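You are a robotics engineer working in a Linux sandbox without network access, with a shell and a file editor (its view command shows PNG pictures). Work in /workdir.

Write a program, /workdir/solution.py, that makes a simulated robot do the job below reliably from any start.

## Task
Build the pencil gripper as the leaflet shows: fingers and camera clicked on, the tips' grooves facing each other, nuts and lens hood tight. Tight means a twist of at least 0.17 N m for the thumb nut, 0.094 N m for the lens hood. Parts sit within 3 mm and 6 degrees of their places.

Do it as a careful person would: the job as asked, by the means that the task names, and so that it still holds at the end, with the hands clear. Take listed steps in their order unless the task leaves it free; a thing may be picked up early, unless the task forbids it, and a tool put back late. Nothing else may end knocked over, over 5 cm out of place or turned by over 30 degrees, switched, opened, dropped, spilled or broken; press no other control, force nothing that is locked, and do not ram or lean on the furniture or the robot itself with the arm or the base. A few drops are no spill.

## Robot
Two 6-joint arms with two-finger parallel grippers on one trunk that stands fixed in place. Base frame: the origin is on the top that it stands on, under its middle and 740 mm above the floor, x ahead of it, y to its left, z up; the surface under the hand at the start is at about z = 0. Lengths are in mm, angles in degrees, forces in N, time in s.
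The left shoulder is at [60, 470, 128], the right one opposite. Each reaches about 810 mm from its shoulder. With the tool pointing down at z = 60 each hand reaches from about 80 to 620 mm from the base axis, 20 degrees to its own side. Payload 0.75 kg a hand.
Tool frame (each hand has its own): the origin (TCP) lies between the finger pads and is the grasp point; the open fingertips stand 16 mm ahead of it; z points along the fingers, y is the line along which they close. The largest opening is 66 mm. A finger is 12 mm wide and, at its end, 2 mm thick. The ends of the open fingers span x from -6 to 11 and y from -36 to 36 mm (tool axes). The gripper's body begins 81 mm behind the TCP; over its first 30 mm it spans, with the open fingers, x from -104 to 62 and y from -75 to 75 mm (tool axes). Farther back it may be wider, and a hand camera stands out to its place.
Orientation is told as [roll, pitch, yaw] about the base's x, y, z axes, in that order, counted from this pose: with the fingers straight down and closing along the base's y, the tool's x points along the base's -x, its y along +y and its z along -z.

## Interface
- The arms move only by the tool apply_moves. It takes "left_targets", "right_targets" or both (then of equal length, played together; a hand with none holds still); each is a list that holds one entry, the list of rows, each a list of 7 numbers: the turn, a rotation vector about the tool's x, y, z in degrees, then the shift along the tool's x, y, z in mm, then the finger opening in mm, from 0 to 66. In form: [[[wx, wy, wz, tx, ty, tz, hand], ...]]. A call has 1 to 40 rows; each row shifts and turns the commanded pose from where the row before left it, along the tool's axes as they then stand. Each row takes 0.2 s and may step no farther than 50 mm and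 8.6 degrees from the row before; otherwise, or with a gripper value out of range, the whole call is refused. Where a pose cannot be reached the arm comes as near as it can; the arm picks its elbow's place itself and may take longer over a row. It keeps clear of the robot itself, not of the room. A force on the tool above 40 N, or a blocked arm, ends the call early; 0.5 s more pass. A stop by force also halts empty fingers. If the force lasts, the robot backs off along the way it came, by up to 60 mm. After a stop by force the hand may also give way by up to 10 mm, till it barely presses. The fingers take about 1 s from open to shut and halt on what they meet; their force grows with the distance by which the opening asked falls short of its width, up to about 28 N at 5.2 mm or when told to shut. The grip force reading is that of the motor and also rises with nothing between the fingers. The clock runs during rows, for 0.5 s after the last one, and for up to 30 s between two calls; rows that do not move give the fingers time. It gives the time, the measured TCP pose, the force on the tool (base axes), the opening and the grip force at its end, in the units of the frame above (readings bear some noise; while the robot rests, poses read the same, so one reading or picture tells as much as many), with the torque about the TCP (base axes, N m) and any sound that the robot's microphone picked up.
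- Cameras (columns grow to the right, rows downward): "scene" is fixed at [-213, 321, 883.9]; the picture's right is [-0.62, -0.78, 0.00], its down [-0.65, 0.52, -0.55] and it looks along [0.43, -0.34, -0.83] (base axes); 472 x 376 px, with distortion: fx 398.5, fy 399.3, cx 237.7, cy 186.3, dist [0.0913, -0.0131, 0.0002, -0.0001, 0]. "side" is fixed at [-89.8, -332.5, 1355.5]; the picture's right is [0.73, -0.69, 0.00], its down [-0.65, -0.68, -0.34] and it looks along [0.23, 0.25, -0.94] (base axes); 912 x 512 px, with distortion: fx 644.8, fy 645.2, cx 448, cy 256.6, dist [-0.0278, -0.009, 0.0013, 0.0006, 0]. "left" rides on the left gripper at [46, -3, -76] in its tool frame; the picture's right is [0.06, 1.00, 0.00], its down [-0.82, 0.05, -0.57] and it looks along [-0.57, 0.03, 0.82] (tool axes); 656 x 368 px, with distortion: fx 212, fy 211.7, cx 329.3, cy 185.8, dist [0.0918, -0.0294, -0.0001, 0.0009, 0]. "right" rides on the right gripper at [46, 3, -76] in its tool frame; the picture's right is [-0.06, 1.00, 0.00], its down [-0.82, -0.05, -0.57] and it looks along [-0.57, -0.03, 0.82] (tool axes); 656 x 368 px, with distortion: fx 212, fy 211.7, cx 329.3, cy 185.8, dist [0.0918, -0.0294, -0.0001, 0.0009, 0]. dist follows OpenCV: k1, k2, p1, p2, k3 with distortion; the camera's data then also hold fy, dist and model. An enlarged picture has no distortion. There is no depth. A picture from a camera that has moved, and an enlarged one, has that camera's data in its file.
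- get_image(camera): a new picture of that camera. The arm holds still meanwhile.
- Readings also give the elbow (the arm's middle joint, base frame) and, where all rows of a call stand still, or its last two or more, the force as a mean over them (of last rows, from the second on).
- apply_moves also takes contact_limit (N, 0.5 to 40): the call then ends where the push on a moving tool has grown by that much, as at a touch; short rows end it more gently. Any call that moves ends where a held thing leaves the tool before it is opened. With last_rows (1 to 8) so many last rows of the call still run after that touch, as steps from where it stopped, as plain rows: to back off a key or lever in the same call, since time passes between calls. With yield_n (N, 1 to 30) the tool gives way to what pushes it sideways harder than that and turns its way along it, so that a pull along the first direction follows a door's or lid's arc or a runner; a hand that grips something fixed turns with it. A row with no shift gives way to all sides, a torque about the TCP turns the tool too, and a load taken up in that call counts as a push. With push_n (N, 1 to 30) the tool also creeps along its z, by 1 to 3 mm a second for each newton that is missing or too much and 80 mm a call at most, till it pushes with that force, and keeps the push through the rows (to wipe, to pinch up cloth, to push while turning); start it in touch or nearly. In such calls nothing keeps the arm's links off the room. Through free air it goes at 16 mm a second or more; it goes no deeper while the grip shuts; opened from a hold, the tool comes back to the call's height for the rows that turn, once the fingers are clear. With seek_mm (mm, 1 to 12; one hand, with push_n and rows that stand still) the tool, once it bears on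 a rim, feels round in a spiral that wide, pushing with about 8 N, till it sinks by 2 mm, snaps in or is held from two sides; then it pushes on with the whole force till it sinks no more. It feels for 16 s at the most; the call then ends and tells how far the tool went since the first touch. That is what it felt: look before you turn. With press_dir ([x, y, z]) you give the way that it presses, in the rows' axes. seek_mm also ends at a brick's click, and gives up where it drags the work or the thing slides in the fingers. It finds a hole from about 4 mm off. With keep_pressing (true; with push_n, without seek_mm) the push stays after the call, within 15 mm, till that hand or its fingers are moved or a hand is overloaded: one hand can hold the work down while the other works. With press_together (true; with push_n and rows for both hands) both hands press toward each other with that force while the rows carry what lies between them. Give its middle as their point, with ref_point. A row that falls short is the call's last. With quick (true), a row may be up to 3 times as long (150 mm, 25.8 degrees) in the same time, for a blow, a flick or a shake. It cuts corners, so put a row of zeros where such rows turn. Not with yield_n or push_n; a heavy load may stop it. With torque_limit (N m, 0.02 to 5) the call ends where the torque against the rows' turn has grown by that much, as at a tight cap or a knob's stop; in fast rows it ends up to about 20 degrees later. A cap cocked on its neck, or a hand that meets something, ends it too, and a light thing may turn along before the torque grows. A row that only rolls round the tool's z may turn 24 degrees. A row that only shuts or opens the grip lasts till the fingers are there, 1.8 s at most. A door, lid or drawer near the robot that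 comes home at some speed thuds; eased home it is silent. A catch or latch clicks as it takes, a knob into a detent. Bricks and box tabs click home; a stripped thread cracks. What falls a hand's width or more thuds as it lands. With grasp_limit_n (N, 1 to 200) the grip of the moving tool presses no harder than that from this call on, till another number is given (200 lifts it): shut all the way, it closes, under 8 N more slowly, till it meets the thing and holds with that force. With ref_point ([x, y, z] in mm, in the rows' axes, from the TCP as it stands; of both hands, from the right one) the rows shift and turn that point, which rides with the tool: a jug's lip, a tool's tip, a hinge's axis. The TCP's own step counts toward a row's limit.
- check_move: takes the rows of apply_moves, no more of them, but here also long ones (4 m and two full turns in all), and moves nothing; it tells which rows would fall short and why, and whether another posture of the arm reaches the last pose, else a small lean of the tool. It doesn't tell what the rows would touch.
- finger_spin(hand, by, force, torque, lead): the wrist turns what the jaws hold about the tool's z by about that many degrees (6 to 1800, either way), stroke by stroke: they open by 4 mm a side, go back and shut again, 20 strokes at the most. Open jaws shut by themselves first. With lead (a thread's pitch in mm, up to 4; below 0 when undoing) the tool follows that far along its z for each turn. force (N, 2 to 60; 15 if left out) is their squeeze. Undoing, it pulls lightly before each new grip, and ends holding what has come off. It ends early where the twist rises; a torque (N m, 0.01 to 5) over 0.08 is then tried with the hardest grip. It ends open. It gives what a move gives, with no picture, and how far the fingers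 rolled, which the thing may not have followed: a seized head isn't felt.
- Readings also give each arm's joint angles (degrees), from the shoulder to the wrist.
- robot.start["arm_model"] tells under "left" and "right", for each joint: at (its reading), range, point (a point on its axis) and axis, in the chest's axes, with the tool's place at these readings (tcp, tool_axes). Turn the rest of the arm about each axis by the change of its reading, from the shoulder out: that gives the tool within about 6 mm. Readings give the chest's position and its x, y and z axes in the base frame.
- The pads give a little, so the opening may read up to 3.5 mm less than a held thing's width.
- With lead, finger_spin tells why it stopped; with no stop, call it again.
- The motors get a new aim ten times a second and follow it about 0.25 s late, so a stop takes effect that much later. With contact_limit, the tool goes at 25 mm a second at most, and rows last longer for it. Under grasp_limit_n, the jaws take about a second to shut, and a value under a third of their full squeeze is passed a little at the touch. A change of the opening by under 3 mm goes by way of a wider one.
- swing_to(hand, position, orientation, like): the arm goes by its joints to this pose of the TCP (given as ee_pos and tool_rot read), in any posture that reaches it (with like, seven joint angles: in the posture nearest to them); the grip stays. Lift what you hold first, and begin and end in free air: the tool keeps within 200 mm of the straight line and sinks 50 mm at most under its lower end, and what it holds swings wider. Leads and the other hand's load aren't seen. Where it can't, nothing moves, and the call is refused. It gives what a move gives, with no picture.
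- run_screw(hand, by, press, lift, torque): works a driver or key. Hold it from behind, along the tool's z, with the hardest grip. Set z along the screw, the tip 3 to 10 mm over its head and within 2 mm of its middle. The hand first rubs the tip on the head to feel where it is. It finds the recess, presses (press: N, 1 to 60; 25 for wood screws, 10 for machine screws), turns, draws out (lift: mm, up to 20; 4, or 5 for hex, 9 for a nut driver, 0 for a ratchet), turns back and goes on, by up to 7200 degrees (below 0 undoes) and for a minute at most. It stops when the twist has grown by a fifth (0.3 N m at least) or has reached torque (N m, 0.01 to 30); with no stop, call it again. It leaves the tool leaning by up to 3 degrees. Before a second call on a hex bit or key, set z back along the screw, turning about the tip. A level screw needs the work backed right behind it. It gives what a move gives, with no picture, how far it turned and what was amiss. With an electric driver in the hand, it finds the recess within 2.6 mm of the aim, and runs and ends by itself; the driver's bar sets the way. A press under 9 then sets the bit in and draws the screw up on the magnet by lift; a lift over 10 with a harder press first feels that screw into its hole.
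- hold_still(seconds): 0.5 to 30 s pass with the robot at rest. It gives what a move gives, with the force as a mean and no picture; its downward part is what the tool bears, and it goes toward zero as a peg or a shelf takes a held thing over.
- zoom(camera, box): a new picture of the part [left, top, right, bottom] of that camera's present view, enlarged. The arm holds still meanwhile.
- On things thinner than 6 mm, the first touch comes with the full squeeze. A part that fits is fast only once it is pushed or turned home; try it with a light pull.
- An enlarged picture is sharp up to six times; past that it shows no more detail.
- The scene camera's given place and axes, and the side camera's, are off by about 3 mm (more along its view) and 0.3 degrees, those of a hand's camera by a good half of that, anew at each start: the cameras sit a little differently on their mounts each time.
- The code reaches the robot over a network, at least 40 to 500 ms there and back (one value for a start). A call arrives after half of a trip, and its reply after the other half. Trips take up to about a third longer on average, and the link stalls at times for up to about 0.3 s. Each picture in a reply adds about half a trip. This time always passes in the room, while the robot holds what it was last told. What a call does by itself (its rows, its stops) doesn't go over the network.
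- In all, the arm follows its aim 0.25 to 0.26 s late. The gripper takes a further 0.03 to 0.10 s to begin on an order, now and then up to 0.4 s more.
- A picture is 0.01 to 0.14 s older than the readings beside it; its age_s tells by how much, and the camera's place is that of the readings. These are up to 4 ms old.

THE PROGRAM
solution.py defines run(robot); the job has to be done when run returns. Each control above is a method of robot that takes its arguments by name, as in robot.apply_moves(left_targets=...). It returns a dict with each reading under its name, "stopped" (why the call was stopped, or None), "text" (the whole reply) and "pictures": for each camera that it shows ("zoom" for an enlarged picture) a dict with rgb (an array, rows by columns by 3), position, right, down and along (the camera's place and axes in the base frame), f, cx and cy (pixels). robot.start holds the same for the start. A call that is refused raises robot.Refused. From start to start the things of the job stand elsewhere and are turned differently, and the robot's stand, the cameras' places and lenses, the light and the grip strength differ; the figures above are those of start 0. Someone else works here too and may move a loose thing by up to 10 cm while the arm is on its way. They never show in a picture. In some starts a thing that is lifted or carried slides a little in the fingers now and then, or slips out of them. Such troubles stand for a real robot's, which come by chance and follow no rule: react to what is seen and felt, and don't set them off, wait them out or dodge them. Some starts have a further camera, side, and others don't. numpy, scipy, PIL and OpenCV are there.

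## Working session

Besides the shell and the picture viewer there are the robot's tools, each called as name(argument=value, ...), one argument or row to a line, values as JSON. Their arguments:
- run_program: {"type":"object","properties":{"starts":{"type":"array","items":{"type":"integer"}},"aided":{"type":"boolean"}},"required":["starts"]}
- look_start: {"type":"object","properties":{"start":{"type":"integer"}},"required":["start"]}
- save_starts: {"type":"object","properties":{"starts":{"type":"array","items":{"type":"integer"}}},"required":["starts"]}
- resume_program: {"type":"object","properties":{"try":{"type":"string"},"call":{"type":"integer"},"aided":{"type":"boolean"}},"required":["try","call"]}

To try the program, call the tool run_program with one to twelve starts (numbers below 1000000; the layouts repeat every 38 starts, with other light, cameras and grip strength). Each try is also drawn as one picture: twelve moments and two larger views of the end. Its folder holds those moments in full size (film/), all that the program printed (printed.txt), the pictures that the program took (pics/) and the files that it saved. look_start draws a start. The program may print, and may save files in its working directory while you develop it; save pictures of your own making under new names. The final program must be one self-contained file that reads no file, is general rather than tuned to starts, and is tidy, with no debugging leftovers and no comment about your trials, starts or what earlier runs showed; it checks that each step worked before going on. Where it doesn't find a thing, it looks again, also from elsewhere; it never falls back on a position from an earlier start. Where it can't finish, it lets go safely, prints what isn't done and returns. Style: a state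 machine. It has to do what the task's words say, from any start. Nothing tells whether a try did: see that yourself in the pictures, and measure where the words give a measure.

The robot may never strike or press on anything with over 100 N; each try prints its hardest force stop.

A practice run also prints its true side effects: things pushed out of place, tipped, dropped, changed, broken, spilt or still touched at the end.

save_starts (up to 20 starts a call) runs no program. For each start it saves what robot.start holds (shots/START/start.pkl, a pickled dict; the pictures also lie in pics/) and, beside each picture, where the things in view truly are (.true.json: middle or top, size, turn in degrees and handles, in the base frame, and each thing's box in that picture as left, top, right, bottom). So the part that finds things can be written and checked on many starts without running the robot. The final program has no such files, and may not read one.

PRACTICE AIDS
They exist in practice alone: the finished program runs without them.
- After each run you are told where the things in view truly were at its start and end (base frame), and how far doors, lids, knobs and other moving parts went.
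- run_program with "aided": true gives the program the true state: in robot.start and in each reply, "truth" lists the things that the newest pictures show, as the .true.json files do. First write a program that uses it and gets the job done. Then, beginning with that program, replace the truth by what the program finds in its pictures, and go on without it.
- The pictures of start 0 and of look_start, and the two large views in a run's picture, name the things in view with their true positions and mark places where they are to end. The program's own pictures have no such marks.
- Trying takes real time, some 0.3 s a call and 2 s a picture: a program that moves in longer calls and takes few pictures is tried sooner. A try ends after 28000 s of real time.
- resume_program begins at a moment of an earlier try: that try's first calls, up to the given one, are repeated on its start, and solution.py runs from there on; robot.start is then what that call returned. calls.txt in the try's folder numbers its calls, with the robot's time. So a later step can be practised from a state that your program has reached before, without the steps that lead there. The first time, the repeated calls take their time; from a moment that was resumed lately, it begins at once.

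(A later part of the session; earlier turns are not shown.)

```bash
cd /workdir/dev; sed -n 1,330p p_job.py
```

```text
from p_plan import *

# ---------------------------------------------------------------- the job

PATIENCE, DOUBTS = 12, 3
ROWS, COLUMNS = (300, 420, 180, 540, 60), (-400, -230, -60, 60, 230, 400)
PITCH_RADIUS = 12.0
SEATED = spread([0.7, 0.7, 1.5], [1.0, 1.0, 1.5])
ASTRAY = [(SAME, spread([3, 3, 6], [5, 5, 10])), (SAME, spread([5, 5, 15], [12, 12, 10]))]


class Job:
    """The state machine. Each state is a method that returns the next one."""

    def __init__(self, robot):
        self.cell = Cell(robot)
        self.base, self.mounted, self.errand = None, {}, None
        self.begin_step()

    def run(self):
        state = self.survey
        while state is not None:
            try:
                state = state()
            except (Trouble, self.cell.link.robot.Refused) as trouble:
                state = self.recover(trouble)

    # ---- what is known

    def begin_step(self):
        self.troubles, self.failures, self.shunned, self.refuted = 0, 0, [], []
        self.lost, self.last_seen, self.clicks = None, np.array([ROWS[0], 0.0]), self.cell.link.clicks
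        self.fastened = self.on_thread = self.suspect = False

    def remaining(self):
        return [step for step in STEPS if step not in self.mounted]

    @property
    def step(self):
        return self.remaining()[0]

    def needed(self, kind):
        return 1 if kind is BASE else sum(step.kind is kind for step in self.remaining())

    def loose(self, kind):
        return [thing for thing in self.cell.lying() if thing.kind is kind]

    def lacking(self, kind):
        return len(self.loose(kind)) < self.needed(kind)

    def wanted(self):
        """The kind that has to be found before the job goes on, if any."""
        return next((kind for kind in (BASE, self.lost, self.step.kind) if kind and self.lacking(kind)), None)

    def unsure(self):
        return [kind for kind in KINDS if sum(thing.score > SURE for thing in self.loose(kind)) < self.needed(kind)]

    def forget(self, part):
        self.lost, self.last_seen = part.kind, part.middle()[:2]
        self.refuted.append((part.kind, self.last_seen))
        self.cell.things.remove(part)
        part.held = False

    def was_refuted(self, kind, place):
        return sum(other is kind and norm(old - place[:2]) < 15 for other, old in self.refuted) >= DOUBTS

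    def prune(self):
        """Keeps the best sightings of each kind, but no poor one that was refuted or lies on the leaflet.
        What lies far from the base is likely to belong to other work."""
        def credit(thing):
            distance = min((norm(thing.middle() - base.middle()) for base in self.loose(BASE)), default=0)
            return thing.score - max(0, distance - 460) / 300

        for kind in KINDS:
            things = sorted(self.loose(kind), key=credit, reverse=True)
            kept = [thing for thing in things if credit(thing) > SURE or credit(thing) > FOUND and (thing.propped or not (
                self.cell.ground.walled(thing.middle()) or self.was_refuted(kind, thing.middle())))]
            self.cell.things = [thing for thing in self.cell.things if thing not in things or thing in kept[:self.needed(kind)]]

    def seat(self):
        """Where the part of this step belongs, going by how the parts that take it have come to sit."""
        step = self.step
        seat = step.seat
        if step.on is not None:
            mouth = at(*step.lead[:2], step.entry)
            found = self.mounted[STEPS[step.on]].local @ inv(STEPS[step.on].seat) @ seat @ mouth
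            seat = at(*found[:2, 3], seat[2, 3] + step.entry, yaw_of(seat if step.kind is PINION else found)) @ inv(mouth)
        if step.kind is JAW:
            pinion = next(part for part in self.mounted.values() if part.kind is PINION).local
            seat = seat @ at(x=(inv(seat) @ pinion)[0, 3] - PITCH_RADIUS * wrap(yaw_of(pinion), 30) * DEG)
        return self.base.pose() @ seat

    def place(self):
        """Where the errand's part is to end."""
        return (self.seat() if self.errand.spot is None else self.errand.spot) @ self.errand.put.turn

    def target(self, height):
        """The tool's pose that has the held part this high over its place."""
        return raised(self.place(), height) @ inv(self.errand.part.local)

    def height(self):
        lead = self.step.lead
        return carry(self.errand.part.pose(), lead)[2] - carry(self.place(), lead)[2]

    def plan(self, parts, hold=None):
        """Makes the best errand for one of the parts the present one: to its seat if it is its turn, else out of the way."""
        errands = []
        for part in parts:
            planner = Planner(self.cell, self.shunned, part, hold)
            errands.append(planner.to_seat(self.step, self.seat(), 10 * self.suspect) if part.kind is self.step.kind else planner.out_of_the_way())
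        errands = sorted(filter(None, errands), key=lambda errand: errand.cost - 20 * errand.part.propped)
        if errands:
            self.errand = errands[0]
        return bool(errands)

    def neighbours(self, parts):
        """The loose parts that may be in the fingers' way to these, the nearest first."""
        points = np.concatenate([carry(part.pose(), lattice(part.kind.low, part.kind.high, 8)) for part in parts])
        gaps = {thing: cdist(thing.corners()[:, :2], points[:, :2]).min()
                for thing in self.cell.lying() if thing not in parts and thing is not self.base and not thing.resting}
        return sorted((thing for thing in gaps if gaps[thing] < 45), key=gaps.get)

    # ---- getting about

    def travel(self, arm, T, opening=None, room=0.0):
        """Takes the hand through free air to the pose, or as near as the arm's length allows. What it holds is carried low."""
        if arm.unsure:
            arm.resync()
        goal = joints_near(arm, T)
        if goal is None:
            raise Trouble('a pose is out of reach')
        points, gap, slope = [hand_points(arm.width), hand_points(arm.width if opening is None else opening)], 18, 0.2
        for load in (thing for thing in self.cell.things if thing.held and thing.parent is arm.tool):
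            points.append(carry(load.local, lattice(load.kind.low, load.kind.high, 8)))
            gap, slope = 14 + 0.12 * load.kind.radius, 0.8
        legs = route(arm, goal, terrain_of(self.cell), np.concatenate(points), gap + room, slope)
        if not (arm.glide(legs, 28, opening=opening, rest=2) if legs else arm.play([], opening, rest=3)):
            raise Trouble('a move was stopped')

    def rise(self, arm, height):
        if not arm.glide([[arm.joints] + upright_leg(arm, arm.pose(), height)], 8):
            raise Trouble('the way up was stopped')

    def park(self, *arms):
        for arm in arms:
            home = at(380, -440 * arm.sign, 285) @ DOWN
            if norm(arm.pose()[:3, 3] - home[:3, 3]) > 30:
                self.travel(arm, home)

    def clear_for(self, arm):
        self.park(*(other for other in self.cell.arms if other is not arm))

    def watch(self, arm, spot, distance, **how):
        """Brings the arm's camera over the spot, if it can."""
        T = viewpoint(arm, np.array(spot), distance, terrain_of(self.cell), **how)
        if T is not None:
            self.clear_for(arm)
            self.travel(arm, T, WIDEST)
        return T is not None

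    def nearest_arm(self, spot):
        return self.cell.arms[int(spot[1] < 0)]

    # ---- finding the parts

    def survey(self):
        """Both hands pass over their sides of the table."""
        cell, views = self.cell, []
        for arm in cell.arms:
            arm.eye.see_fingers()
            self.travel(arm, raised(arm.pose(), max(0, 285 - arm.pose()[2, 3])))
        for arm in cell.arms:
            for x in ROWS:
                if self.watch(arm, (x, -230 * arm.sign, 0), 380, lowest=275):
                    views.append((arm, arm.joints, arm.eye.panorama()))
                    see_again(arm.eye, views[-1][2])
                    scan(arm.eye, views[-1][2], self.unsure())
        self.prune()
        for arm, joints, picture in views:
            cell.ground.mark(arm.eye, picture, arm.pose_at(joints) @ arm.camera.local @ picture.turn)
        self.prune()
        return self.choose

    def search(self):
        """Looks for what is needed next, however it lies: where it was last seen, on the base, and then all over the table."""
        kind, (x, y) = self.wanted(), self.last_seen
        spots = [(x, y), *(base.middle()[:2] for base in self.loose(BASE)), (x - 110, y), (x + 110, y)]
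        spots += sorted(itertools.product((0, *ROWS, 620), COLUMNS), key=lambda spot: norm((spot - self.last_seen) * (1, 0.4)))
        for x, y in spots:
            arm = self.nearest_arm((x, y))
            if self.watch(arm, (x, -arm.sign * np.clip(abs(y), 60, 400), 0), 380, lowest=275):
                picture = arm.eye.panorama()
                moved = [thing for thing in see_again(arm.eye, picture) if thing is not self.base]
                for thing in moved:
                    thing.score = min(thing.score, CLEAR)
                tipped = [kind, *(thing.kind for thing in moved)]
                scan(arm.eye, picture, [each for each in KINDS if each in tipped or self.lacking(each)], tipped)
                self.prune()
                self.cell.ground.mark(arm.eye, picture, arm.eye.place(picture))
                if self.base and kind in self.unsure():
                    self.look_closer(arm, picture, kind)
                if not self.lacking(kind):
                    return self.choose
        self.troubles, self.refuted, self.lost = self.troubles + PATIENCE // 2, [], None
        raise Trouble(f'the {kind.name} was not found')

    def look_closer(self, arm, picture, kind):
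        """Studies the doubtful sightings of the part, and the places where it may be lying on other things."""
        doubtful = [thing for thing in self.loose(kind) if thing.score <= SURE and arm.eye.in_view(picture, thing) > 0]
        self.cell.things = [thing for thing in self.cell.things if thing not in doubtful]
        terrain = terrain_of(self.cell, known_only=True)
        guesses = [(thing.score, thing.pose()) for thing in doubtful]
        guesses += [(each.score, each.T) for each in propped_guesses(arm.eye, picture, kind, terrain)]
        for _, T in sorted(guesses, key=lambda guess: -guess[0]):
            middle = carry(T, kind.centre)
            if (self.lacking(kind) and norm(middle - self.base.middle()) < 520 and not self.was_refuted(kind, middle)
                    and self.watch(arm, middle, 210) and not study(arm.eye, kind, T, terrain)):
                self.refuted += [(kind, middle[:2])] * DOUBTS

    def calibrate(self):
        """Each hand looks at the base from two sides, which shows how its arm's readings err."""
        base = self.loose(BASE)[0]
        guesses = [(at(yaw=180), on_table(base.pose(), 5, 3))]
        for arm in self.cell.arms[::-1]:
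            for yaw, distance in ((0, 240), (90 * arm.sign, 200)):
                if self.watch(arm, carry(base.pose(), (0, 0, 40)), distance, yaw=yaw):
                    picture = arm.eye.aim(base.corners(), 20)
                    if not arm.eye.see(picture, base, fit=arm.eye.refit(picture, base, guesses)):
                        self.forget(base)
                        raise Trouble('the base is not where it seemed to be')
        self.base = base
        return self.choose

    # ---- taking a part

    def choose(self):
        self.errand = None
        if not self.remaining() or self.troubles > PATIENCE:
            return self.finish
        if self.base is None and not self.lacking(BASE):
            return self.calibrate
        if self.wanted():
            return self.search
        if self.suspect:
            return self.inspect
        parts = self.loose(self.step.kind)
        if self.plan(parts) or any(self.plan([thing]) for thing in self.neighbours(parts)):
            return self.approach
        for part in parts:
            self.forget(part)
        self.troubles += 2
        raise Trouble(f'no way was found to take the {self.step.kind.name} to its seat')

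    def approach(self):
        """Looks at the part from close by, till the hand is over the place where it is best taken."""
        for _ in range(4):
            arm, part, aim = self.errand.arm, self.errand.part, self.errand.grasp_pose()
            self.clear_for(arm)
            self.travel(arm, raised(aim, 45), WIDEST)
            if not confirm(arm.eye, part):
                self.forget(part)
                raise Trouble(f'the {part.kind.name} is not where it was')
            if not self.plan([part]):
                break
            if self.errand.arm is arm and nearness(aim, self.errand.grasp_pose()) > 0.4:
                if arm.reaches(self.errand.grasp_pose()):
                    return self.grasp
                break
        self.shunned.append((arm, aim))
        raise Trouble(f'the hand does not get to the {part.kind.name}')

    def grasp(self):
        errand = self.errand
        arm, part, tool = errand.arm, errand.part, errand.grasp_pose()
        along_pads = unit(np.cross(tool[:3, 1], np.cross((0, 0, 1), tool[:3, 1])))
        down = upright_leg(arm, pose(-5 * along_pads) @ tool, 45, along_pads)[::-1]
        if not (arm.glide([[arm.joints, down[0]]], 8, opening=errand.take.opening, rest=3) and arm.glide([down], 8)):
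            raise Trouble(f'the way down to the {part.kind.name} was stopped')
        arm.settle(tool, carry(tool, (0, 0, 16)), (1.0, 1.0, 1.2, 2, 2, 2), tries=6)
        arm.grip(0)
        if not -4.5 < arm.width - errand.hold.width < 1.5:
            self.shunned.append((arm, tool))
            raise Trouble(f'the grip on the {part.kind.name} is not as wide as it should be')
        self.cell.take_up(part, arm, errand.take.turn, errand.hold.tool)
        if part.propped and part.kind is self.step.kind and self.has_entered():
            return self.insert
        self.rise(arm, 22)
        return self.review

    def has_entered(self):
        """Whether the held part is already on its way into its seat, and at the first try; if so the errand ends there."""
        step, errand = self.step, self.errand
        turn = min(step.kind.turns, key=lambda turn: norm(twist_between(self.seat() @ turn, errand.part.pose())[3:]))
        off = twist_between(self.seat() @ turn, errand.part.pose())
        if step.kind.threaded or self.failures or norm(off[:2]) > 4 or off[2] > step.entry - 3 or norm(off[3:]) > 15 * DEG:
            return False
        errand.spot, errand.put = None, Stance(0, turn, errand.take.opening)
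        return True

    def holding(self):
        self.errand.arm.grip(0)
        return self.errand.arm.width > 1.5

    def sight(self, margin):
        """Looks at the held part, which may have slid or swung between the pads."""
        eye, part = self.errand.arm.eye, self.errand.part
        picture = eye.aim(part.corners(), margin)
        part.loosen(in_hand(part, 0.15, 0.4))
        swings = [(about(inv(part.local) @ PADS, pitched(angle)), in_hand(part, 8, 25)) for angle in (0, 60, -60, 120, -120, 180)]
        if not eye.see(picture, part, fit=eye.refit(picture, part, [(SAME, in_hand(part, 4, 10))], swings)):
            raise Trouble(f'the {part.kind.name} is not seen in the hand')
        return picture

    def sight_seat(self, margin):
        """Looks at the held part and at what takes it, which may be free to slide or turn."""
        eye, picture = self.errand.arm.eye, self.sight(margin)
        steps = [step for step in STEPS if step in self.mounted and step.kind in PLATES][-1:]
        steps += [step for index, step in enumerate(STEPS) if index == self.step.on or self.step.kind is JAW and step.kind is PINION]
        eye.see(picture, self.base, 0.5)
        for step in dict.fromkeys(steps):
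            part = self.mounted[step]
            part.loosen(0.1 * step.free)
            eye.see(picture, part, 0.5, eye.refit(picture, part, [], [(SAME, 3 * step.free + SEATED)]))

    def has_slid(self):
        slid = twist_between(self.errand.hold.tool, inv(self.errand.part.local))
        return norm(slid[:3]) > 3 or norm(slid[3:]) > 4 * DEG

    def review(self):
        self.sight(15)
```

```bash
cd /workdir/dev; sed -n 330,650p p_job.py
```

```text
        self.sight(15)
        return self.rethink if self.has_slid() else self.carry

    def rethink(self):
        """Plans anew with the part as it now sits in the hand."""
        part = self.errand.part
        return self.carry if self.plan([part], Hold(inv(part.local), self.errand.hold.width, 0)) else self.lay_aside

    def carry(self):
        if self.errand.put is None:
            return self.lay_aside
        if self.errand.spot is None:
            self.travel(self.errand.arm, self.target(self.step.hover))
            self.sight_seat(45)
        else:
            self.travel(self.errand.arm, self.target(20))
            self.sight(15)
        return self.rethink if self.has_slid() else self.align if self.errand.spot is None else self.set_down

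    def set_down(self):
        errand = self.errand
        arm, part = errand.arm, errand.part
        if not (arm.move(self.target(3), 6) and arm.move(self.target(-2), 3, rest=3, free=False)):
            raise Trouble('the way down to the table was stopped')
        shift = part.middle() - carry(self.place(), part.kind.centre)
        arm.grip(errand.put.opening)
        part.put_down(None, at(*shift[:2]) @ self.place(), on_table(self.place(), 1.5, 3))
        self.rise(arm, 45)
        return self.choose

    def lay_aside(self):
        """Lowers a part whose pose in the hand is unknown or of no use onto a free place, leaning so that it
        rather comes to lie upright, and lets it lie as it will."""
        arm, part, terrain = self.errand.arm, self.errand.part, terrain_of(self.cell)
        roll = max((0, 35, -35), key=lambda roll: (DOWN[:3, :3] @ rot((roll * DEG, 0, 0)) @ part.local[:3, 2])[2] - abs(roll) / 90)
        tool = DOWN @ pose(turn=rot((roll * DEG, 0, 0)))
        depth = -min(carry(tool @ part.local, part.kind.shape.corners())[:, 2].min() + 2, carry(tool, hand_points(WIDEST))[:, 2].min() - 3)
        for place in free_places(terrain, part.kind.radius + 25):
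            low = at(*place, depth) @ tool
            if strain(arm, low) < 1 and terrain.clearance(carry(low, hand_points(WIDEST)), 12) > 0:
                self.travel(arm, raised(low, part.kind.radius + 15), room=part.kind.radius)
                arm.move(low, 4, free=False, contact_limit=9)
                break
        arm.grip(arm.width + 16)
        self.forget(part)
        self.refuted = []
        self.rise(arm, 45)
        return self.choose

    # ---- mounting it

    def align(self):
        arm, step = self.errand.arm, self.step
        tolerance = (step.play, step.play, 2.5, 1.0, 1.0, 0.45 if step.kind.radius > 30 else 1.0)
        if not arm.move(self.target(step.entry + 6), 5):
            raise Trouble('a move was stopped')
        for attempt in range(4):
            goal = self.target(step.entry - 0.5)
            if not arm.settle(goal, carry(goal @ self.errand.part.local, step.lead), tolerance, 5.5) and attempt:
                break
            self.sight_seat(12)
        arm.dip(self.height() - step.entry + 3)
        if self.height() > step.entry - 1:
            arm.dip(3)
        return self.insert

    def lower(self, height):
        if not self.errand.arm.move(self.target(height), 4, rest=3, free=False) and not self.holding():
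            raise Trouble(f'the {self.step.kind.name} has left the hand')

    def insert(self):
        """Lowers the part till it bears; where it catches on the way, it is wiggled."""
        step, stalls = self.step, 0
        while self.height() > step.bears + (2.5 if stalls else 1.2):
            before = self.height()
            self.lower(max(before - 8, step.bears - 4 - 2 * stalls))
            if before - self.height() < 0.4:
                stalls += 1
                if stalls > 3:
                    raise Trouble(f'the {step.kind.name} does not go in')
                self.wiggle(1.0 + stalls)
        return self.press

    def wiggle(self, radius):
        """Circles the command while the part bears lightly on what stops it."""
        arm, centre = self.errand.arm, self.target(self.height() - 3)
        angles = np.linspace(0, 4 * np.pi, 17)
        path = [arm.joints_for(pose(radius * np.sin(t / 4) * np.array([np.cos(t), np.sin(t), 0])) @ centre) for t in angles]
        arm.follow([q for q in path if q is not None] or [arm.joints], rest=3, free=False)

    def press(self):
        """Presses the part home, and one that clicks harder and harder till it does."""
        step = self.step
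        for depth in (5, 8, 11, 14, 17):
            self.lower(self.height() - depth)
            self.fastened = step.clicks and self.cell.link.clicks > self.clicks
            if self.fastened or not step.clicks:
                return self.start_thread if step.kind.threaded else self.centre if step.kind in SLIDING else self.release
        raise Trouble(f'the {step.kind.name} does not click')

    def centre(self):
        """Pressing may have moved the jaws along their guide; the held part leads them back to the middle."""
        arm, part = self.errand.arm, self.errand.part
        start = (inv(self.base.pose()) @ part.pose())[0, 3]
        goal = about(self.base.pose(), at(x=self.step.seat[0, 3] - start)) @ arm.pose()
        arm.settle(goal, part.middle(), (0.9, 0.9, 2, 2, 2, 2), tries=5, free=False)
        moved = ((inv(self.base.pose()) @ part.pose())[0, 3] - start) * self.step.seat[0, 0]
        for step, other in self.mounted.items():
            other.local = other.local @ (at(x=moved) if step.kind in SLIDING else at(yaw=-moved / PITCH_RADIUS / DEG * (step.kind is PINION)))
        return self.release

    def screwing_pose(self):
        """The tool on the thread's axis, turned as it is now."""
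        arm = self.errand.arm
        return at(*self.seat()[:3, 3], yaw_of(arm.pose() @ DOWN)) @ at(z=self.step.kind.grips[0][2] + 12) @ DOWN

    def roll_range(self):
        """From where to where the last joint may turn with the open fingers clear, in the sense that tightens."""
        arm, terrain, tool = self.errand.arm, terrain_of(self.cell), self.screwing_pose()
        here, points = arm.joints[5], hand_points(self.errand.hold.width + 8)
        for margin in (4, 1):
            ends = []
            for way in (-arm.sign, arm.sign):
                angle = here
                while abs(angle + 5 * way) < 160 and terrain.clearance(carry(tool @ at(yaw=arm.sign * (angle + 5 * way - here)), points), margin) > -1:
                    angle += 5 * way
                ends.append(angle)
            if abs(ends[1] - ends[0]) >= 45:
                break
        return ends

    def regrip(self, angle):
        """Opens, turns back to this angle, makes up for any drift of the hand, and shuts again."""
        arm, width = self.errand.arm, self.errand.hold.width
        arm.play([], width + 8, rest=3)
        arm.roll(angle, 22)
        goal = self.screwing_pose()
        if arm.settle(goal, carry(goal, (0, 0, 12)), (1.1, 1.1, 2.0, 2, 2, 10), tries=5):
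            arm.grip(width + 8)
        arm.play([], 0, rest=3)
        if arm.width < width - 4.5:
            raise Trouble(f'the fingers missed the {self.step.kind.name}')

    def start_thread(self):
        arm = self.errand.arm
        self.strokes, self.idle_twists, self.turned = self.roll_range(), [], 0.0
        arm.grip(0)
        arm.roll(self.strokes[1], 10, torque_limit=0.08)
        if not self.holding():
            raise Trouble(f'the {self.step.kind.name} has left the hand')
        arm.grip(self.errand.hold.width + 8)
        self.leave_in_seat()
        self.on_thread = True
        return self.run_down

    def run_down(self):
        """Turns the part stroke by stroke till the twist rises."""
        arm, (first, last) = self.errand.arm, self.strokes
        while self.turned < 12 * 360:
            self.regrip(first)
            self.turned += max(abs(last - first), 20)
            if not arm.roll(last, 10, torque_limit=0.08):
                return self.tighten
            self.idle_twists.append(arm.twist)
        self.on_thread = False
        raise Trouble(f'the {self.step.kind.name} does not come tight')

    def tighten(self):
        """Turns on in small steps till the twist is well over what is asked, or as high as the fingers can give."""
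        arm, (first, last), tight = self.errand.arm, self.strokes, self.step.kind.tight
        friction, stroke = np.clip(np.median(self.idle_twists or [0.05]), 0, 0.15), min(75, abs(last - first))
        for _ in range(4):
            self.regrip(first)
            twists = [0.0, 0.0]
            for angle in np.linspace(first, first + arm.sign * stroke, int(stroke / 3) + 2)[1:]:
                arm.roll(angle, 4)
                twists.append(arm.twist - friction)
                self.fastened = np.mean(twists[-3:]) > 1.2 * tight + 0.035
                if self.fastened:
                    return self.release
            if np.mean(twists[-5:]) < 0.4 * tight:
                return self.run_down
        self.fastened = np.mean(twists[-5:]) > tight
        if not self.fastened:
            raise Trouble(f'the fingers slip on the {self.step.kind.name}')
        return self.release

    def leave_in_seat(self):
        self.errand.part.put_down(self.base, inv(self.base.pose()) @ self.seat(), SEATED + self.step.free)

    def release(self):
        self.errand.arm.grip(self.errand.put.opening)
        self.leave_in_seat()
        self.rise(self.errand.arm, 45)
        return self.verify

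    # ---- checking it

    def examine(self, arm, step, part, yaws):
        """Looks at a part on the base, from here (None) or with the hand turned so, till it shows in its seat.
        Tells whether it does; None if it doesn't show at all."""
        expected, astray = part.local, None
        for yaw in yaws:
            if yaw is None or self.watch(arm, part.middle(), 190, yaw=yaw, oblique=20):
                picture = arm.eye.aim(part.corners(), 20)
                arm.eye.see(picture, self.base, 0.5)
                fit = arm.eye.refit(picture, part, [], ASTRAY)
                proved = proof(picture, part.shape().placed(fit.T), arm.eye.screen(picture, [part])) > PROVED
                if proved and arm.eye.see(picture, part, 0.5, fit) and part.local[2, 3] > step.seat[2, 3] - 4:
                    if (abs(twist_between(step.seat, part.local)) < step.slack * (1 + 0.05 * self.troubles)).all():
                        return True
                    astray = part.local
                part.put(self.base, expected, SEATED + step.free)
        if astray is not None:
            part.put(self.base, astray, spread(2, 3))
        return None if astray is None else False

    def unseat(self, part, shown):
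        """Makes a loose part of one that is not fast in its seat."""
        if shown is None:
            self.forget(part)
        else:
            part.put_down(None, part.pose(), spread(2, 3), propped=True)
            part.score = SURE

    def verify(self):
        arm, part, step = self.errand.arm, self.errand.part, self.step
        self.travel(arm, arm.pose(), WIDEST)
        seated = self.examine(arm, step, part, (None, 0, 70 * arm.sign))
        if self.fastened or seated and not step.fastens:
            self.mounted[step] = part
            self.begin_step()
            return self.choose
        if self.on_thread and seated is not None:
            return self.return_to_thread
        self.on_thread = False
        self.unseat(part, seated)
        self.errand = None
        raise Trouble(f'the {step.kind.name} is not fast in its seat')

    def inspect(self):
        """After a part would not go in, looks whether what lies open to view of the loosely mounted parts still sits right."""
        self.suspect, terrain = False, terrain_of(self.cell)
        for step, part in list(self.mounted.items())[::-1]:
            if not step.fastens and (terrain.gaps(part.corners(), 1) > -1.5).mean() > 0.25:
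                arm = self.nearest_arm(part.middle())
                if self.examine(arm, step, part, (0, 70 * arm.sign)) is False:
                    del self.mounted[step]
                    self.unseat(part, False)
                    break
        return self.choose

    # ---- trouble and the end

    def recover(self, trouble):
        print(trouble)
        self.troubles += 1
        if self.troubles > PATIENCE + 4:
            return self.let_go
        return self.choose if self.errand is None else self.back_off

    def back_off(self):
        """Lifts the hand clear. With the part still in it, it tries again, or by way of the table; else the part is looked for."""
        errand = self.errand
        arm, part = errand.arm, errand.part
        at_seat = errand.spot is None and errand.put is not None and self.near_base(part)
        if part.held and not self.fastened and self.holding():
            self.failures += 1
            self.rise(arm, np.clip(self.step.hover - self.height(), 10, 90) if at_seat else 15)
            if self.troubles > PATIENCE or self.failures % 4 == 0:
                return self.lay_aside
            if self.failures % 4 == 3 and at_seat:
                self.suspect = True
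                self.shunned.append((arm, self.target(0)))
                return self.rethink
            return self.review
        if part.held and at_seat:
            self.suspect = not self.fastened
            self.leave_in_seat()
        elif part.parent is not self.base and part in self.cell.things:
            self.forget(part)
        arm.grip(max(arm.opening or arm.width + 6, errand.hold.width + 5))
        self.rise(arm, 45)
        return self.verify if part.parent is self.base and part in self.cell.things and self.troubles <= PATIENCE else self.choose

    def near_base(self, part):
        return norm((part.middle() - self.base.middle())[:2]) < 100

    def return_to_thread(self):
        """Brings the open hand down round the part on its thread again."""
        arm = self.errand.arm
        tool = self.seat() @ self.errand.put.turn @ self.errand.hold.tool
        self.travel(arm, raised(tool, 45), self.errand.hold.width + 8)
        arm.move(self.screwing_pose(), 5)
        return self.run_down

    def finish(self):
        self.park(*self.cell.arms)
        return self.report

    def let_go(self):
        """The last resort: opens the hands and draws them up, as far as the robot will."""
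        for arm in self.cell.arms:
            with contextlib.suppress(Trouble, self.cell.link.robot.Refused):
                arm.grip(arm.width + 12)
                self.rise(arm, 60)
        return self.report

    def report(self):
        left = [step.kind.name for step in self.remaining()]
        print('not mounted: ' + ', '.join(left) if left else 'the gripper is built')


def run(robot):
    Job(robot).run()
```

```bash
cd /workdir/dev; cat p_plan.py
```

```text
from p_find import *

# ---------------------------------------------------------------- planning

def lattice(low, high, step):
    axes = [np.linspace(a, b, int(np.ceil((b - a) / step)) + 1) for a, b in zip(low, high)]
    return np.stack(np.meshgrid(*axes, indexing='ij'), -1).reshape(-1, len(axes))


def finger_points():
    levels = np.array([(-70, -22, 27, 4, 32), (-52, -26, 31, 4, 34), (-44, -23, 28.5, 4, 34), (-38, -20, 24, 4, 32),
                       (-30, -17.5, 17.5, 4, 23), (16, -1.5, 8.7, 0, 1.7)])
    points = []
    for z in np.r_[-70:-10:6, -10:17:2]:
        back, front, inner, outer = (np.interp(z, levels[:, 0], column) for column in levels.T[1:])
        points.append(lattice((back, inner, z), (front, outer, z), 5))
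    return np.concatenate(points)


FINGER_POINTS = finger_points()
BODY_POINTS = np.concatenate([lattice(low, high, 7) for low, high in (
    ((-25, -77, -72), (25, 77, -72)), ((-110, -22, -94), (-25, 22, -94)), ((25, -22, -72), (62, 22, -72)),
    ((-115, -50, -135), (70, 50, -135)))])


@functools.lru_cache
def hand_points(opening):
    one = FINGER_POINTS + (0, opening / 2, 0)
    return np.concatenate([one, one * (1, -1, 1), BODY_POINTS])


class Terrain:
    """The height of what stands on each square millimetre of the table, grown sideways by several margins."""
    CORNER, SIZE, MARGINS = Ground.CORNER, Ground.SIZE, (1, 4, 12)

    def __init__(self, things, unknown):
        height = np.kron(unknown, np.ones((Ground.STEP,) * 2)).astype(np.float32)
        for thing in things:
            low, relief = self.relief(thing)
            first, last = np.clip([low - self.CORNER, low - self.CORNER + relief.shape], 0, self.SIZE)
            skip = first - (low - self.CORNER)
            patch = height[first[0]:last[0], first[1]:last[1]]
            np.maximum(patch, relief[skip[0]:skip[0] + patch.shape[0], skip[1]:skip[1] + patch.shape[1]], out=patch)
        self.maps = {m: cv2.dilate(height, round_kernel(2 * m + 1)) for m in self.MARGINS}

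    @staticmethod
    def relief(thing):
        T = thing.pose()
        if thing.relief is None or abs((T - thing.relief[0])[:3] * (60, 60, 60, 1)).max() > 0.5:
            shape, far = thing.shape().placed(T), 1e5
            low, high = np.floor(shape.corners().min(0)[:2]), np.ceil(shape.corners().max(0)[:2])
            above = pose((*low, far)) @ np.diag([1.0, -1, -1, 1])
            depth = shape.placed(inv(above)).cast(lattice((0, 0), high - low, 1) * (1, -1) / far)[0]
            thing.relief = T, low.astype(int), np.maximum(far - depth, 0).reshape((high - low).astype(int) + 1)
        return thing.relief[1:]

    def gaps(self, points, margin):
        """How high the points are above what lies within the margin of them."""
        x, y = ((points[:, k] + (0.5 - self.CORNER[k])).astype(int) for k in (0, 1))
        return points[:, 2] - self.maps[margin].take(x * self.SIZE[1] + y, mode='clip')

    def clearance(self, points, margin):
        return self.gaps(points, margin).min()

    def bears(self, kind, T, slack):
        """Whether a thing at T neither floats over what is there nor sinks into it."""
        corners = carry(T, kind.shape.corners())
        return self.clearance(corners, 12) < slack and np.percentile(self.gaps(corners, 1), 60) > -slack and corners[:, 2].min() > -slack


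def comfortable(q, spare=0):
    """Within the joints' range, not at full stretch, nor with the upper arm leaning far back, where the room is unknown."""
    return ((q > JOINT_RANGE[0] + spare) & (q < JOINT_RANGE[1] - spare)).all(-1) & (q[..., 2] > 22) & (q[..., 1] > -14)


def strain(arm, T):
    """How ill a pose, or each of many, suits an arm; infinite where it lies beyond it."""
    q, wrist = arm.solve(T), T[..., :3, 3] - HAND * T[..., :3, 2] - arm.shoulder[:3, 3]
    cost = np.maximum(0, norm(wrist) - 555) / 20 + np.maximum(0, 200 - norm(wrist[..., :2])) / 20 + 0.1 * (q[..., 5] / 170) ** 2
    return np.where(comfortable(q, 3.5), cost, np.inf)


def joints_near(arm, T):
    """Joints that bring the tool's point to T's, with the hand leaning to or from the shoulder as far as that takes."""
    out = (T[:3, 3] - arm.shoulder[:3, 3]) * (1, 1, 0)
    across = unit(np.cross(out, (0, 0, 1))) * (1 if norm(out) > 380 else -1)
    for lean in range(0, 60, 2):
        q = arm.solve(pose(T[:3, 3], rot(across * lean * DEG) @ T[:3, :3]))
        if comfortable(q):
            return q
    return None


def raised(T, height):
    return pose((0, 0, height)) @ T


def upright_leg(arm, T, rise, up=np.array([0, 0, 1])):
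    """Joint angles along the way straight up from T, without T itself."""
    leg = [joints_near(arm, pose(dz * up) @ T) for dz in np.linspace(0, rise, int(abs(rise) / 8) + 2)[1:]]
    if any(q is None for q in leg):
        raise Trouble('a pose is out of reach')
    return leg


def route(arm, goal, terrain, points, gap, slope):
    """Legs of joint angles that lead up, across and down to the joints of the goal. On the way across, the points
    keep the gap to what lies under them and no more, as far as that slope allows; high things are gone round."""
    start = arm.joints
    first, last = arm.pose_at(start), arm.pose_at(goal)
    way = last[:3, 3] - first[:3, 3]
    shares = np.linspace(0, 1, int(max(norm(way) / 15, abs(goal - start).max() / 6)) + 2)
    across = [arm.pose_at(start + t * (goal - start)) for t in shares]
    aside, inward = unit(np.cross(way, (0, 0, 1))), unit((arm.shoulder - last)[:3, 3] * (1, 1, 0))
    bulges = [np.zeros(3)] + [size * side for size in (50, 100) for side in (aside, -aside, inward)]
    for margin in Terrain.MARGINS[::-1]:
        options = []
        for bulge in bulges:
            poses = [pose(bulge * min(1, 3 * t, 3 - 3 * t)) @ T for t, T in zip(shares, across)]
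            needs = np.array([T[2, 3] + gap - terrain.clearance(carry(T, points), margin) for T in poses])
            needs[[0, -1]] = np.maximum(needs[[0, -1]], (first[2, 3], last[2, 3]))
            along = np.r_[0, np.cumsum(norm(np.diff([T[:2, 3] for T in poses], axis=0)) + 1)]
            heights = (needs - slope * np.maximum(abs(along[:, None] - along) - 20, 0)).max(1)
            for rise in (0, 15, 40, 80):
                options.append(((heights[1:] + rise) @ np.diff(along) + 200 * (heights.max() + rise),
                                [raised(T, height + rise - T[2, 3]) for T, height in zip(poses, heights)]))
        for _, poses in sorted(options, key=lambda option: option[0]):
            level = list(itertools.takewhile(lambda q: q is not None, (joints_near(arm, T) for T in poses)))
            if len(level) == len(poses) and all(terrain.clearance(carry(arm.pose_at(q), points), margin) > gap - 4 for q in level):
                up, down = (upright_leg(arm, T, arm.pose_at(q)[2, 3] - T[2, 3]) for T, q in ((first, level[0]), (last, level[-1])))
                return [leg for leg in ([start, *up], level, [*down[::-1], goal]) if np.ptp(leg, axis=0).max() > 0.05]
    raise Trouble('no clear way was found')


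def viewpoint(arm, spot, distance, terrain, yaw=0, lowest=0.0, oblique=0.0):
    """The tool's pose for a view of the spot that is as nearly so oblique as the arm can make it, if any."""
    options, points = [], hand_points(WIDEST)
    for lean, tilt in lattice((-42, -30), (42, 30), 6):
        T = at(yaw=yaw) @ pose(turn=rot((tilt * DEG, 0, 0))) @ DOWN @ pitched(lean)
        slant = np.arccos(-T[2, :3] @ SIGHT) / DEG
        options.append((((slant - oblique) / 15) ** 2 + (tilt / 15) ** 2 + (lean / 100) ** 2, pose(spot - carry(T, LENS + distance * SIGHT)) @ T))
    least, best = np.inf, None
    for cost, T in sorted(options, key=lambda option: option[0]):
        if cost < least and T[2, 3] >= lowest:
            cost += strain(arm, T)
            if cost < least and terrain.clearance(carry(T, points), 12) > 25:
                least, best = cost, T
    return best


class Hold:
    """A way to hold a part: the tool's pose in the part's axes, the part's width there, and how ill it serves."""

    def __init__(self, tool, width, cost, rough=False):
        self.tool, self.width, self.cost, self.rough = tool, width, cost, rough
        self.straight = not rough and lean_of(tool) < 3 and tool[2, 2] < 0 and norm(carry(tool, (0, 0, 12))[:2]) < 2.5


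def holds(kind):
    axes = {'x': at(yaw=90), 'y': SAME, 'z': pose(turn=rot((90 * DEG, 0, 0)))}
    fine, coarse = (*range(-170, -30, 10), -45, *range(-32, 33, 8), 45, *range(40, 181, 10)), range(-180, 180, 15)
    for rank, (*point, axis, width) in enumerate([*kind.grips, *kind.rough]):
        rough = rank >= len(kind.grips)
        for flip, pitch in itertools.product((0, 180) if kind.period == 360 or axis == 'z' else (0,), coarse if rough else fine):
            ends = pose((0 if kind.threaded and not pitch else -3, 0, -11 - 3.5 * abs(np.sin(pitch * DEG))))
            yield Hold(pose(point) @ axes[axis] @ at(yaw=flip) @ DOWN @ pitched(pitch) @ ends, width, 3 if rough else 0.5 * rank, rough)


class Stance:
    """A hand at a part: how ill it serves, the turn of the part's symmetry that it uses, and the fingers' opening."""

    def __init__(self, cost, turn=SAME, opening=None):
        self.cost, self.turn, self.opening = cost, turn, opening


class Errand:
    """An arm takes a part and brings it to its seat, or to a spot on the table where it can be taken better.
    With no stance to put it down in, it is just laid aside."""

    def __init__(self, cost, arm, part, hold, take, spot, put):
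        self.cost, self.arm, self.part, self.hold, self.take, self.spot, self.put = cost, arm, part, hold, take, spot, put

    def grasp_pose(self):
        return self.part.pose() @ self.take.turn @ self.hold.tool


# The gaps beside the part, the margins round the fingers, and how ill those serve.
PICKING = ((7, 12, 0), (5, 4, 0.4), (4, 1, 1.5), (2.5, 1, 3))
PLACING = ((4, 4, 0), (3, 1, 0.7), (1.5, 1, 2))
RELAY_COST = 3.0


class Planner:
    """Finds the least ill ways to move a part, which may be in a hand already. Shunned tool poses cost more."""

    def __init__(self, cell, shunned, part, hold=None):
        self.arms, self.kind, self.shunned, self.part = cell.arms, part.kind, shunned, part
        self.terrain, self.holds = terrain_of(cell, part), [*holds(part.kind), *([hold] if hold else [])]
        self.tools = np.array([each.tool for each in self.holds])
        if hold:
            self.takes = {(arm, hold): Stance(0) for arm in self.arms if arm.tool is part.parent}
        else:
            self.takes = self.stances(part.pose(), part.kind.likes, 20, PICKING, keep_near=0.5)

    def stances(self, T, turns, rise, gaps, sink=0.0, keep_near=0.0):
        """For each arm and hold, the best way to have it on the part at T, and to rise from there.
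        The finger ends may meet things over the last sink mm."""
        found, tools = {}, T @ np.array(turns)[:, None] @ self.tools
        turn, hold = np.nonzero((tools[..., 2, 2] < -0.6) & (abs(tools[..., 2, 1]) < (0.7 if self.part.propped else 0.25)))
        tools = tools[turn, hold]
        for arm in self.arms:
            costs = (lean_of(tools) / 20 + np.maximum(strain(arm, tools), strain(arm, raised(tools, rise)))
                     + keep_near * (1 - nearness(raised(tools, 45), arm.pose()))
                     + sum(5 * nearness(tools, other) for who, other in self.shunned if who is arm))
            for i, (gap, margin, extra) in itertools.product(np.argsort(costs)[:np.isfinite(costs).sum()], gaps):
                key, opening = (arm, self.holds[hold[i]]), min(self.holds[hold[i]].width + 2 * gap, WIDEST)
                if key not in found or costs[i] + extra < found[key].cost:
                    if self.terrain.clearance(carry(tools[i], hand_points(opening)), margin) > 0.3 - sink:
                        found[key] = Stance(costs[i] + extra, turns[turn[i]], opening)
        return found

    def spots(self, room):
        """For one free place after the other, the ways in which the part can be laid there."""
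        kind, upright = self.kind, any(hold.straight for _, hold in self.takes) and self.part.pose()[2, 2] > 0.9
        lays = [at()] * (kind is not BOARD) + [lay for lay in kind.lays if not upright and lay[2, 2] < 0.9]
        for place in free_places(self.terrain, 0.8 * kind.radius + room):
            spots = [at(*place, 0, yaw) @ at(*-carry(lay, kind.centre)[:2]) @ lay
                     for lay in lays for yaw in range(0, 360 if lean_of(lay) > 1 else kind.period or 1, 30)]
            spots = [T for T in spots if self.terrain.clearance(carry(T, lattice(kind.low - 6, kind.high + 6, 12)) * (1, 1, 0), 12) >= 0]
            yield [(T, self.stances(T, kind.likes, 20, PICKING)) for T in spots]

    def best(self, *options):
        """The least ill errand. Each option tells, for an arm and a hold, the cost of the way on, its first spot and the stance there."""
        errands = [Errand(hold.cost + take.cost + ways[arm, hold][0], arm, self.part, hold, take, *ways[arm, hold][1:])
                   for ways in options for (arm, hold), take in self.takes.items() if (arm, hold) in ways]
        return min(errands, key=lambda errand: errand.cost, default=None)

    def to_seat(self, step, seat, detour):
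        """The way to the seat, by spots on the table if need be; such a detour is worth so much."""
        direct = {(arm, hold): (put.cost + max(0, lean_of(hold.tool) - 34) / 2, None, put)
                  for (arm, hold), put in self.stances(seat, self.kind.turns, step.entry + 6, PLACING, step.sink).items()
                  if hold.straight or not (hold.rough or self.kind.threaded)}
        if not self.takes or not direct:
            return None
        enough = (RELAY_COST + 0.7 + min(way[0] for way in direct.values())
                  + min(take.cost + hold.cost for (_, hold), take in self.takes.items()))
        at_once = {key: (cost + detour, *way) for key, (cost, *way) in direct.items()}
        relayed, known, more, none = {}, [], self.spots(0), (np.inf,)
            errand = self.best(at_once, relayed)
            if errand and errand.cost < enough + 0.4 * tried ** 2:
                break
            known += next(more, [])
            for spot, stances in 3 * known:
                rest = RELAY_COST + min((stance.cost + key[1].cost + min(direct.get(key, none)[0], relayed.get(key, none)[0])
                                         for key, stance in stances.items()), default=np.inf)
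                for key, stance in stances.items():
                    if stance.cost + rest < relayed.get(key, none)[0]:
                        relayed[key] = stance.cost + rest, spot, stance
        return self.best(at_once, relayed) or self.best(dict.fromkeys(self.takes, (100, None, None)))

    def out_of_the_way(self):
        for spots in itertools.islice(self.spots(25), 6 * bool(self.takes)):
            errand = self.best(*({key: (put.cost - 3 * spot[2, 2], spot, put) for key, put in puts.items()} for spot, puts in spots))
            if errand:
                return errand
        return None


def free_places(terrain, radius):
    """Places on the table with so much room round them, the handiest first."""
    taken, patch = [], np.concatenate([ring(disc(2 * share * radius), 0) for share in (0.2, 0.6, 1)])
    for place in sorted(lattice((90, -350), (440, 350), 25), key=lambda place: norm((place - (170, 0)) * (0.6, 1))):
        if terrain.clearance(patch + (*place, 0), 12) >= 0 and all(norm(place - other) > 30 for other in taken):
            taken.append(place)
            yield place


def nearness(A, B):
    """One for the same pose, fading as the two differ."""
    angle = np.arccos(np.clip(((A[..., :3, :3] * B[:3, :3]).sum((-2, -1)) - 1) / 2, -1, 1))
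    return np.exp(-(norm(A[..., :3, 3] - B[:3, 3]) / 30) ** 2 - (angle / (20 * DEG)) ** 2)


def terrain_of(cell, without=None, known_only=False):
    things = [thing for thing in cell.things if thing is not without and not thing.held]
    return Terrain(things, cell.ground.height * (not known_only))
```

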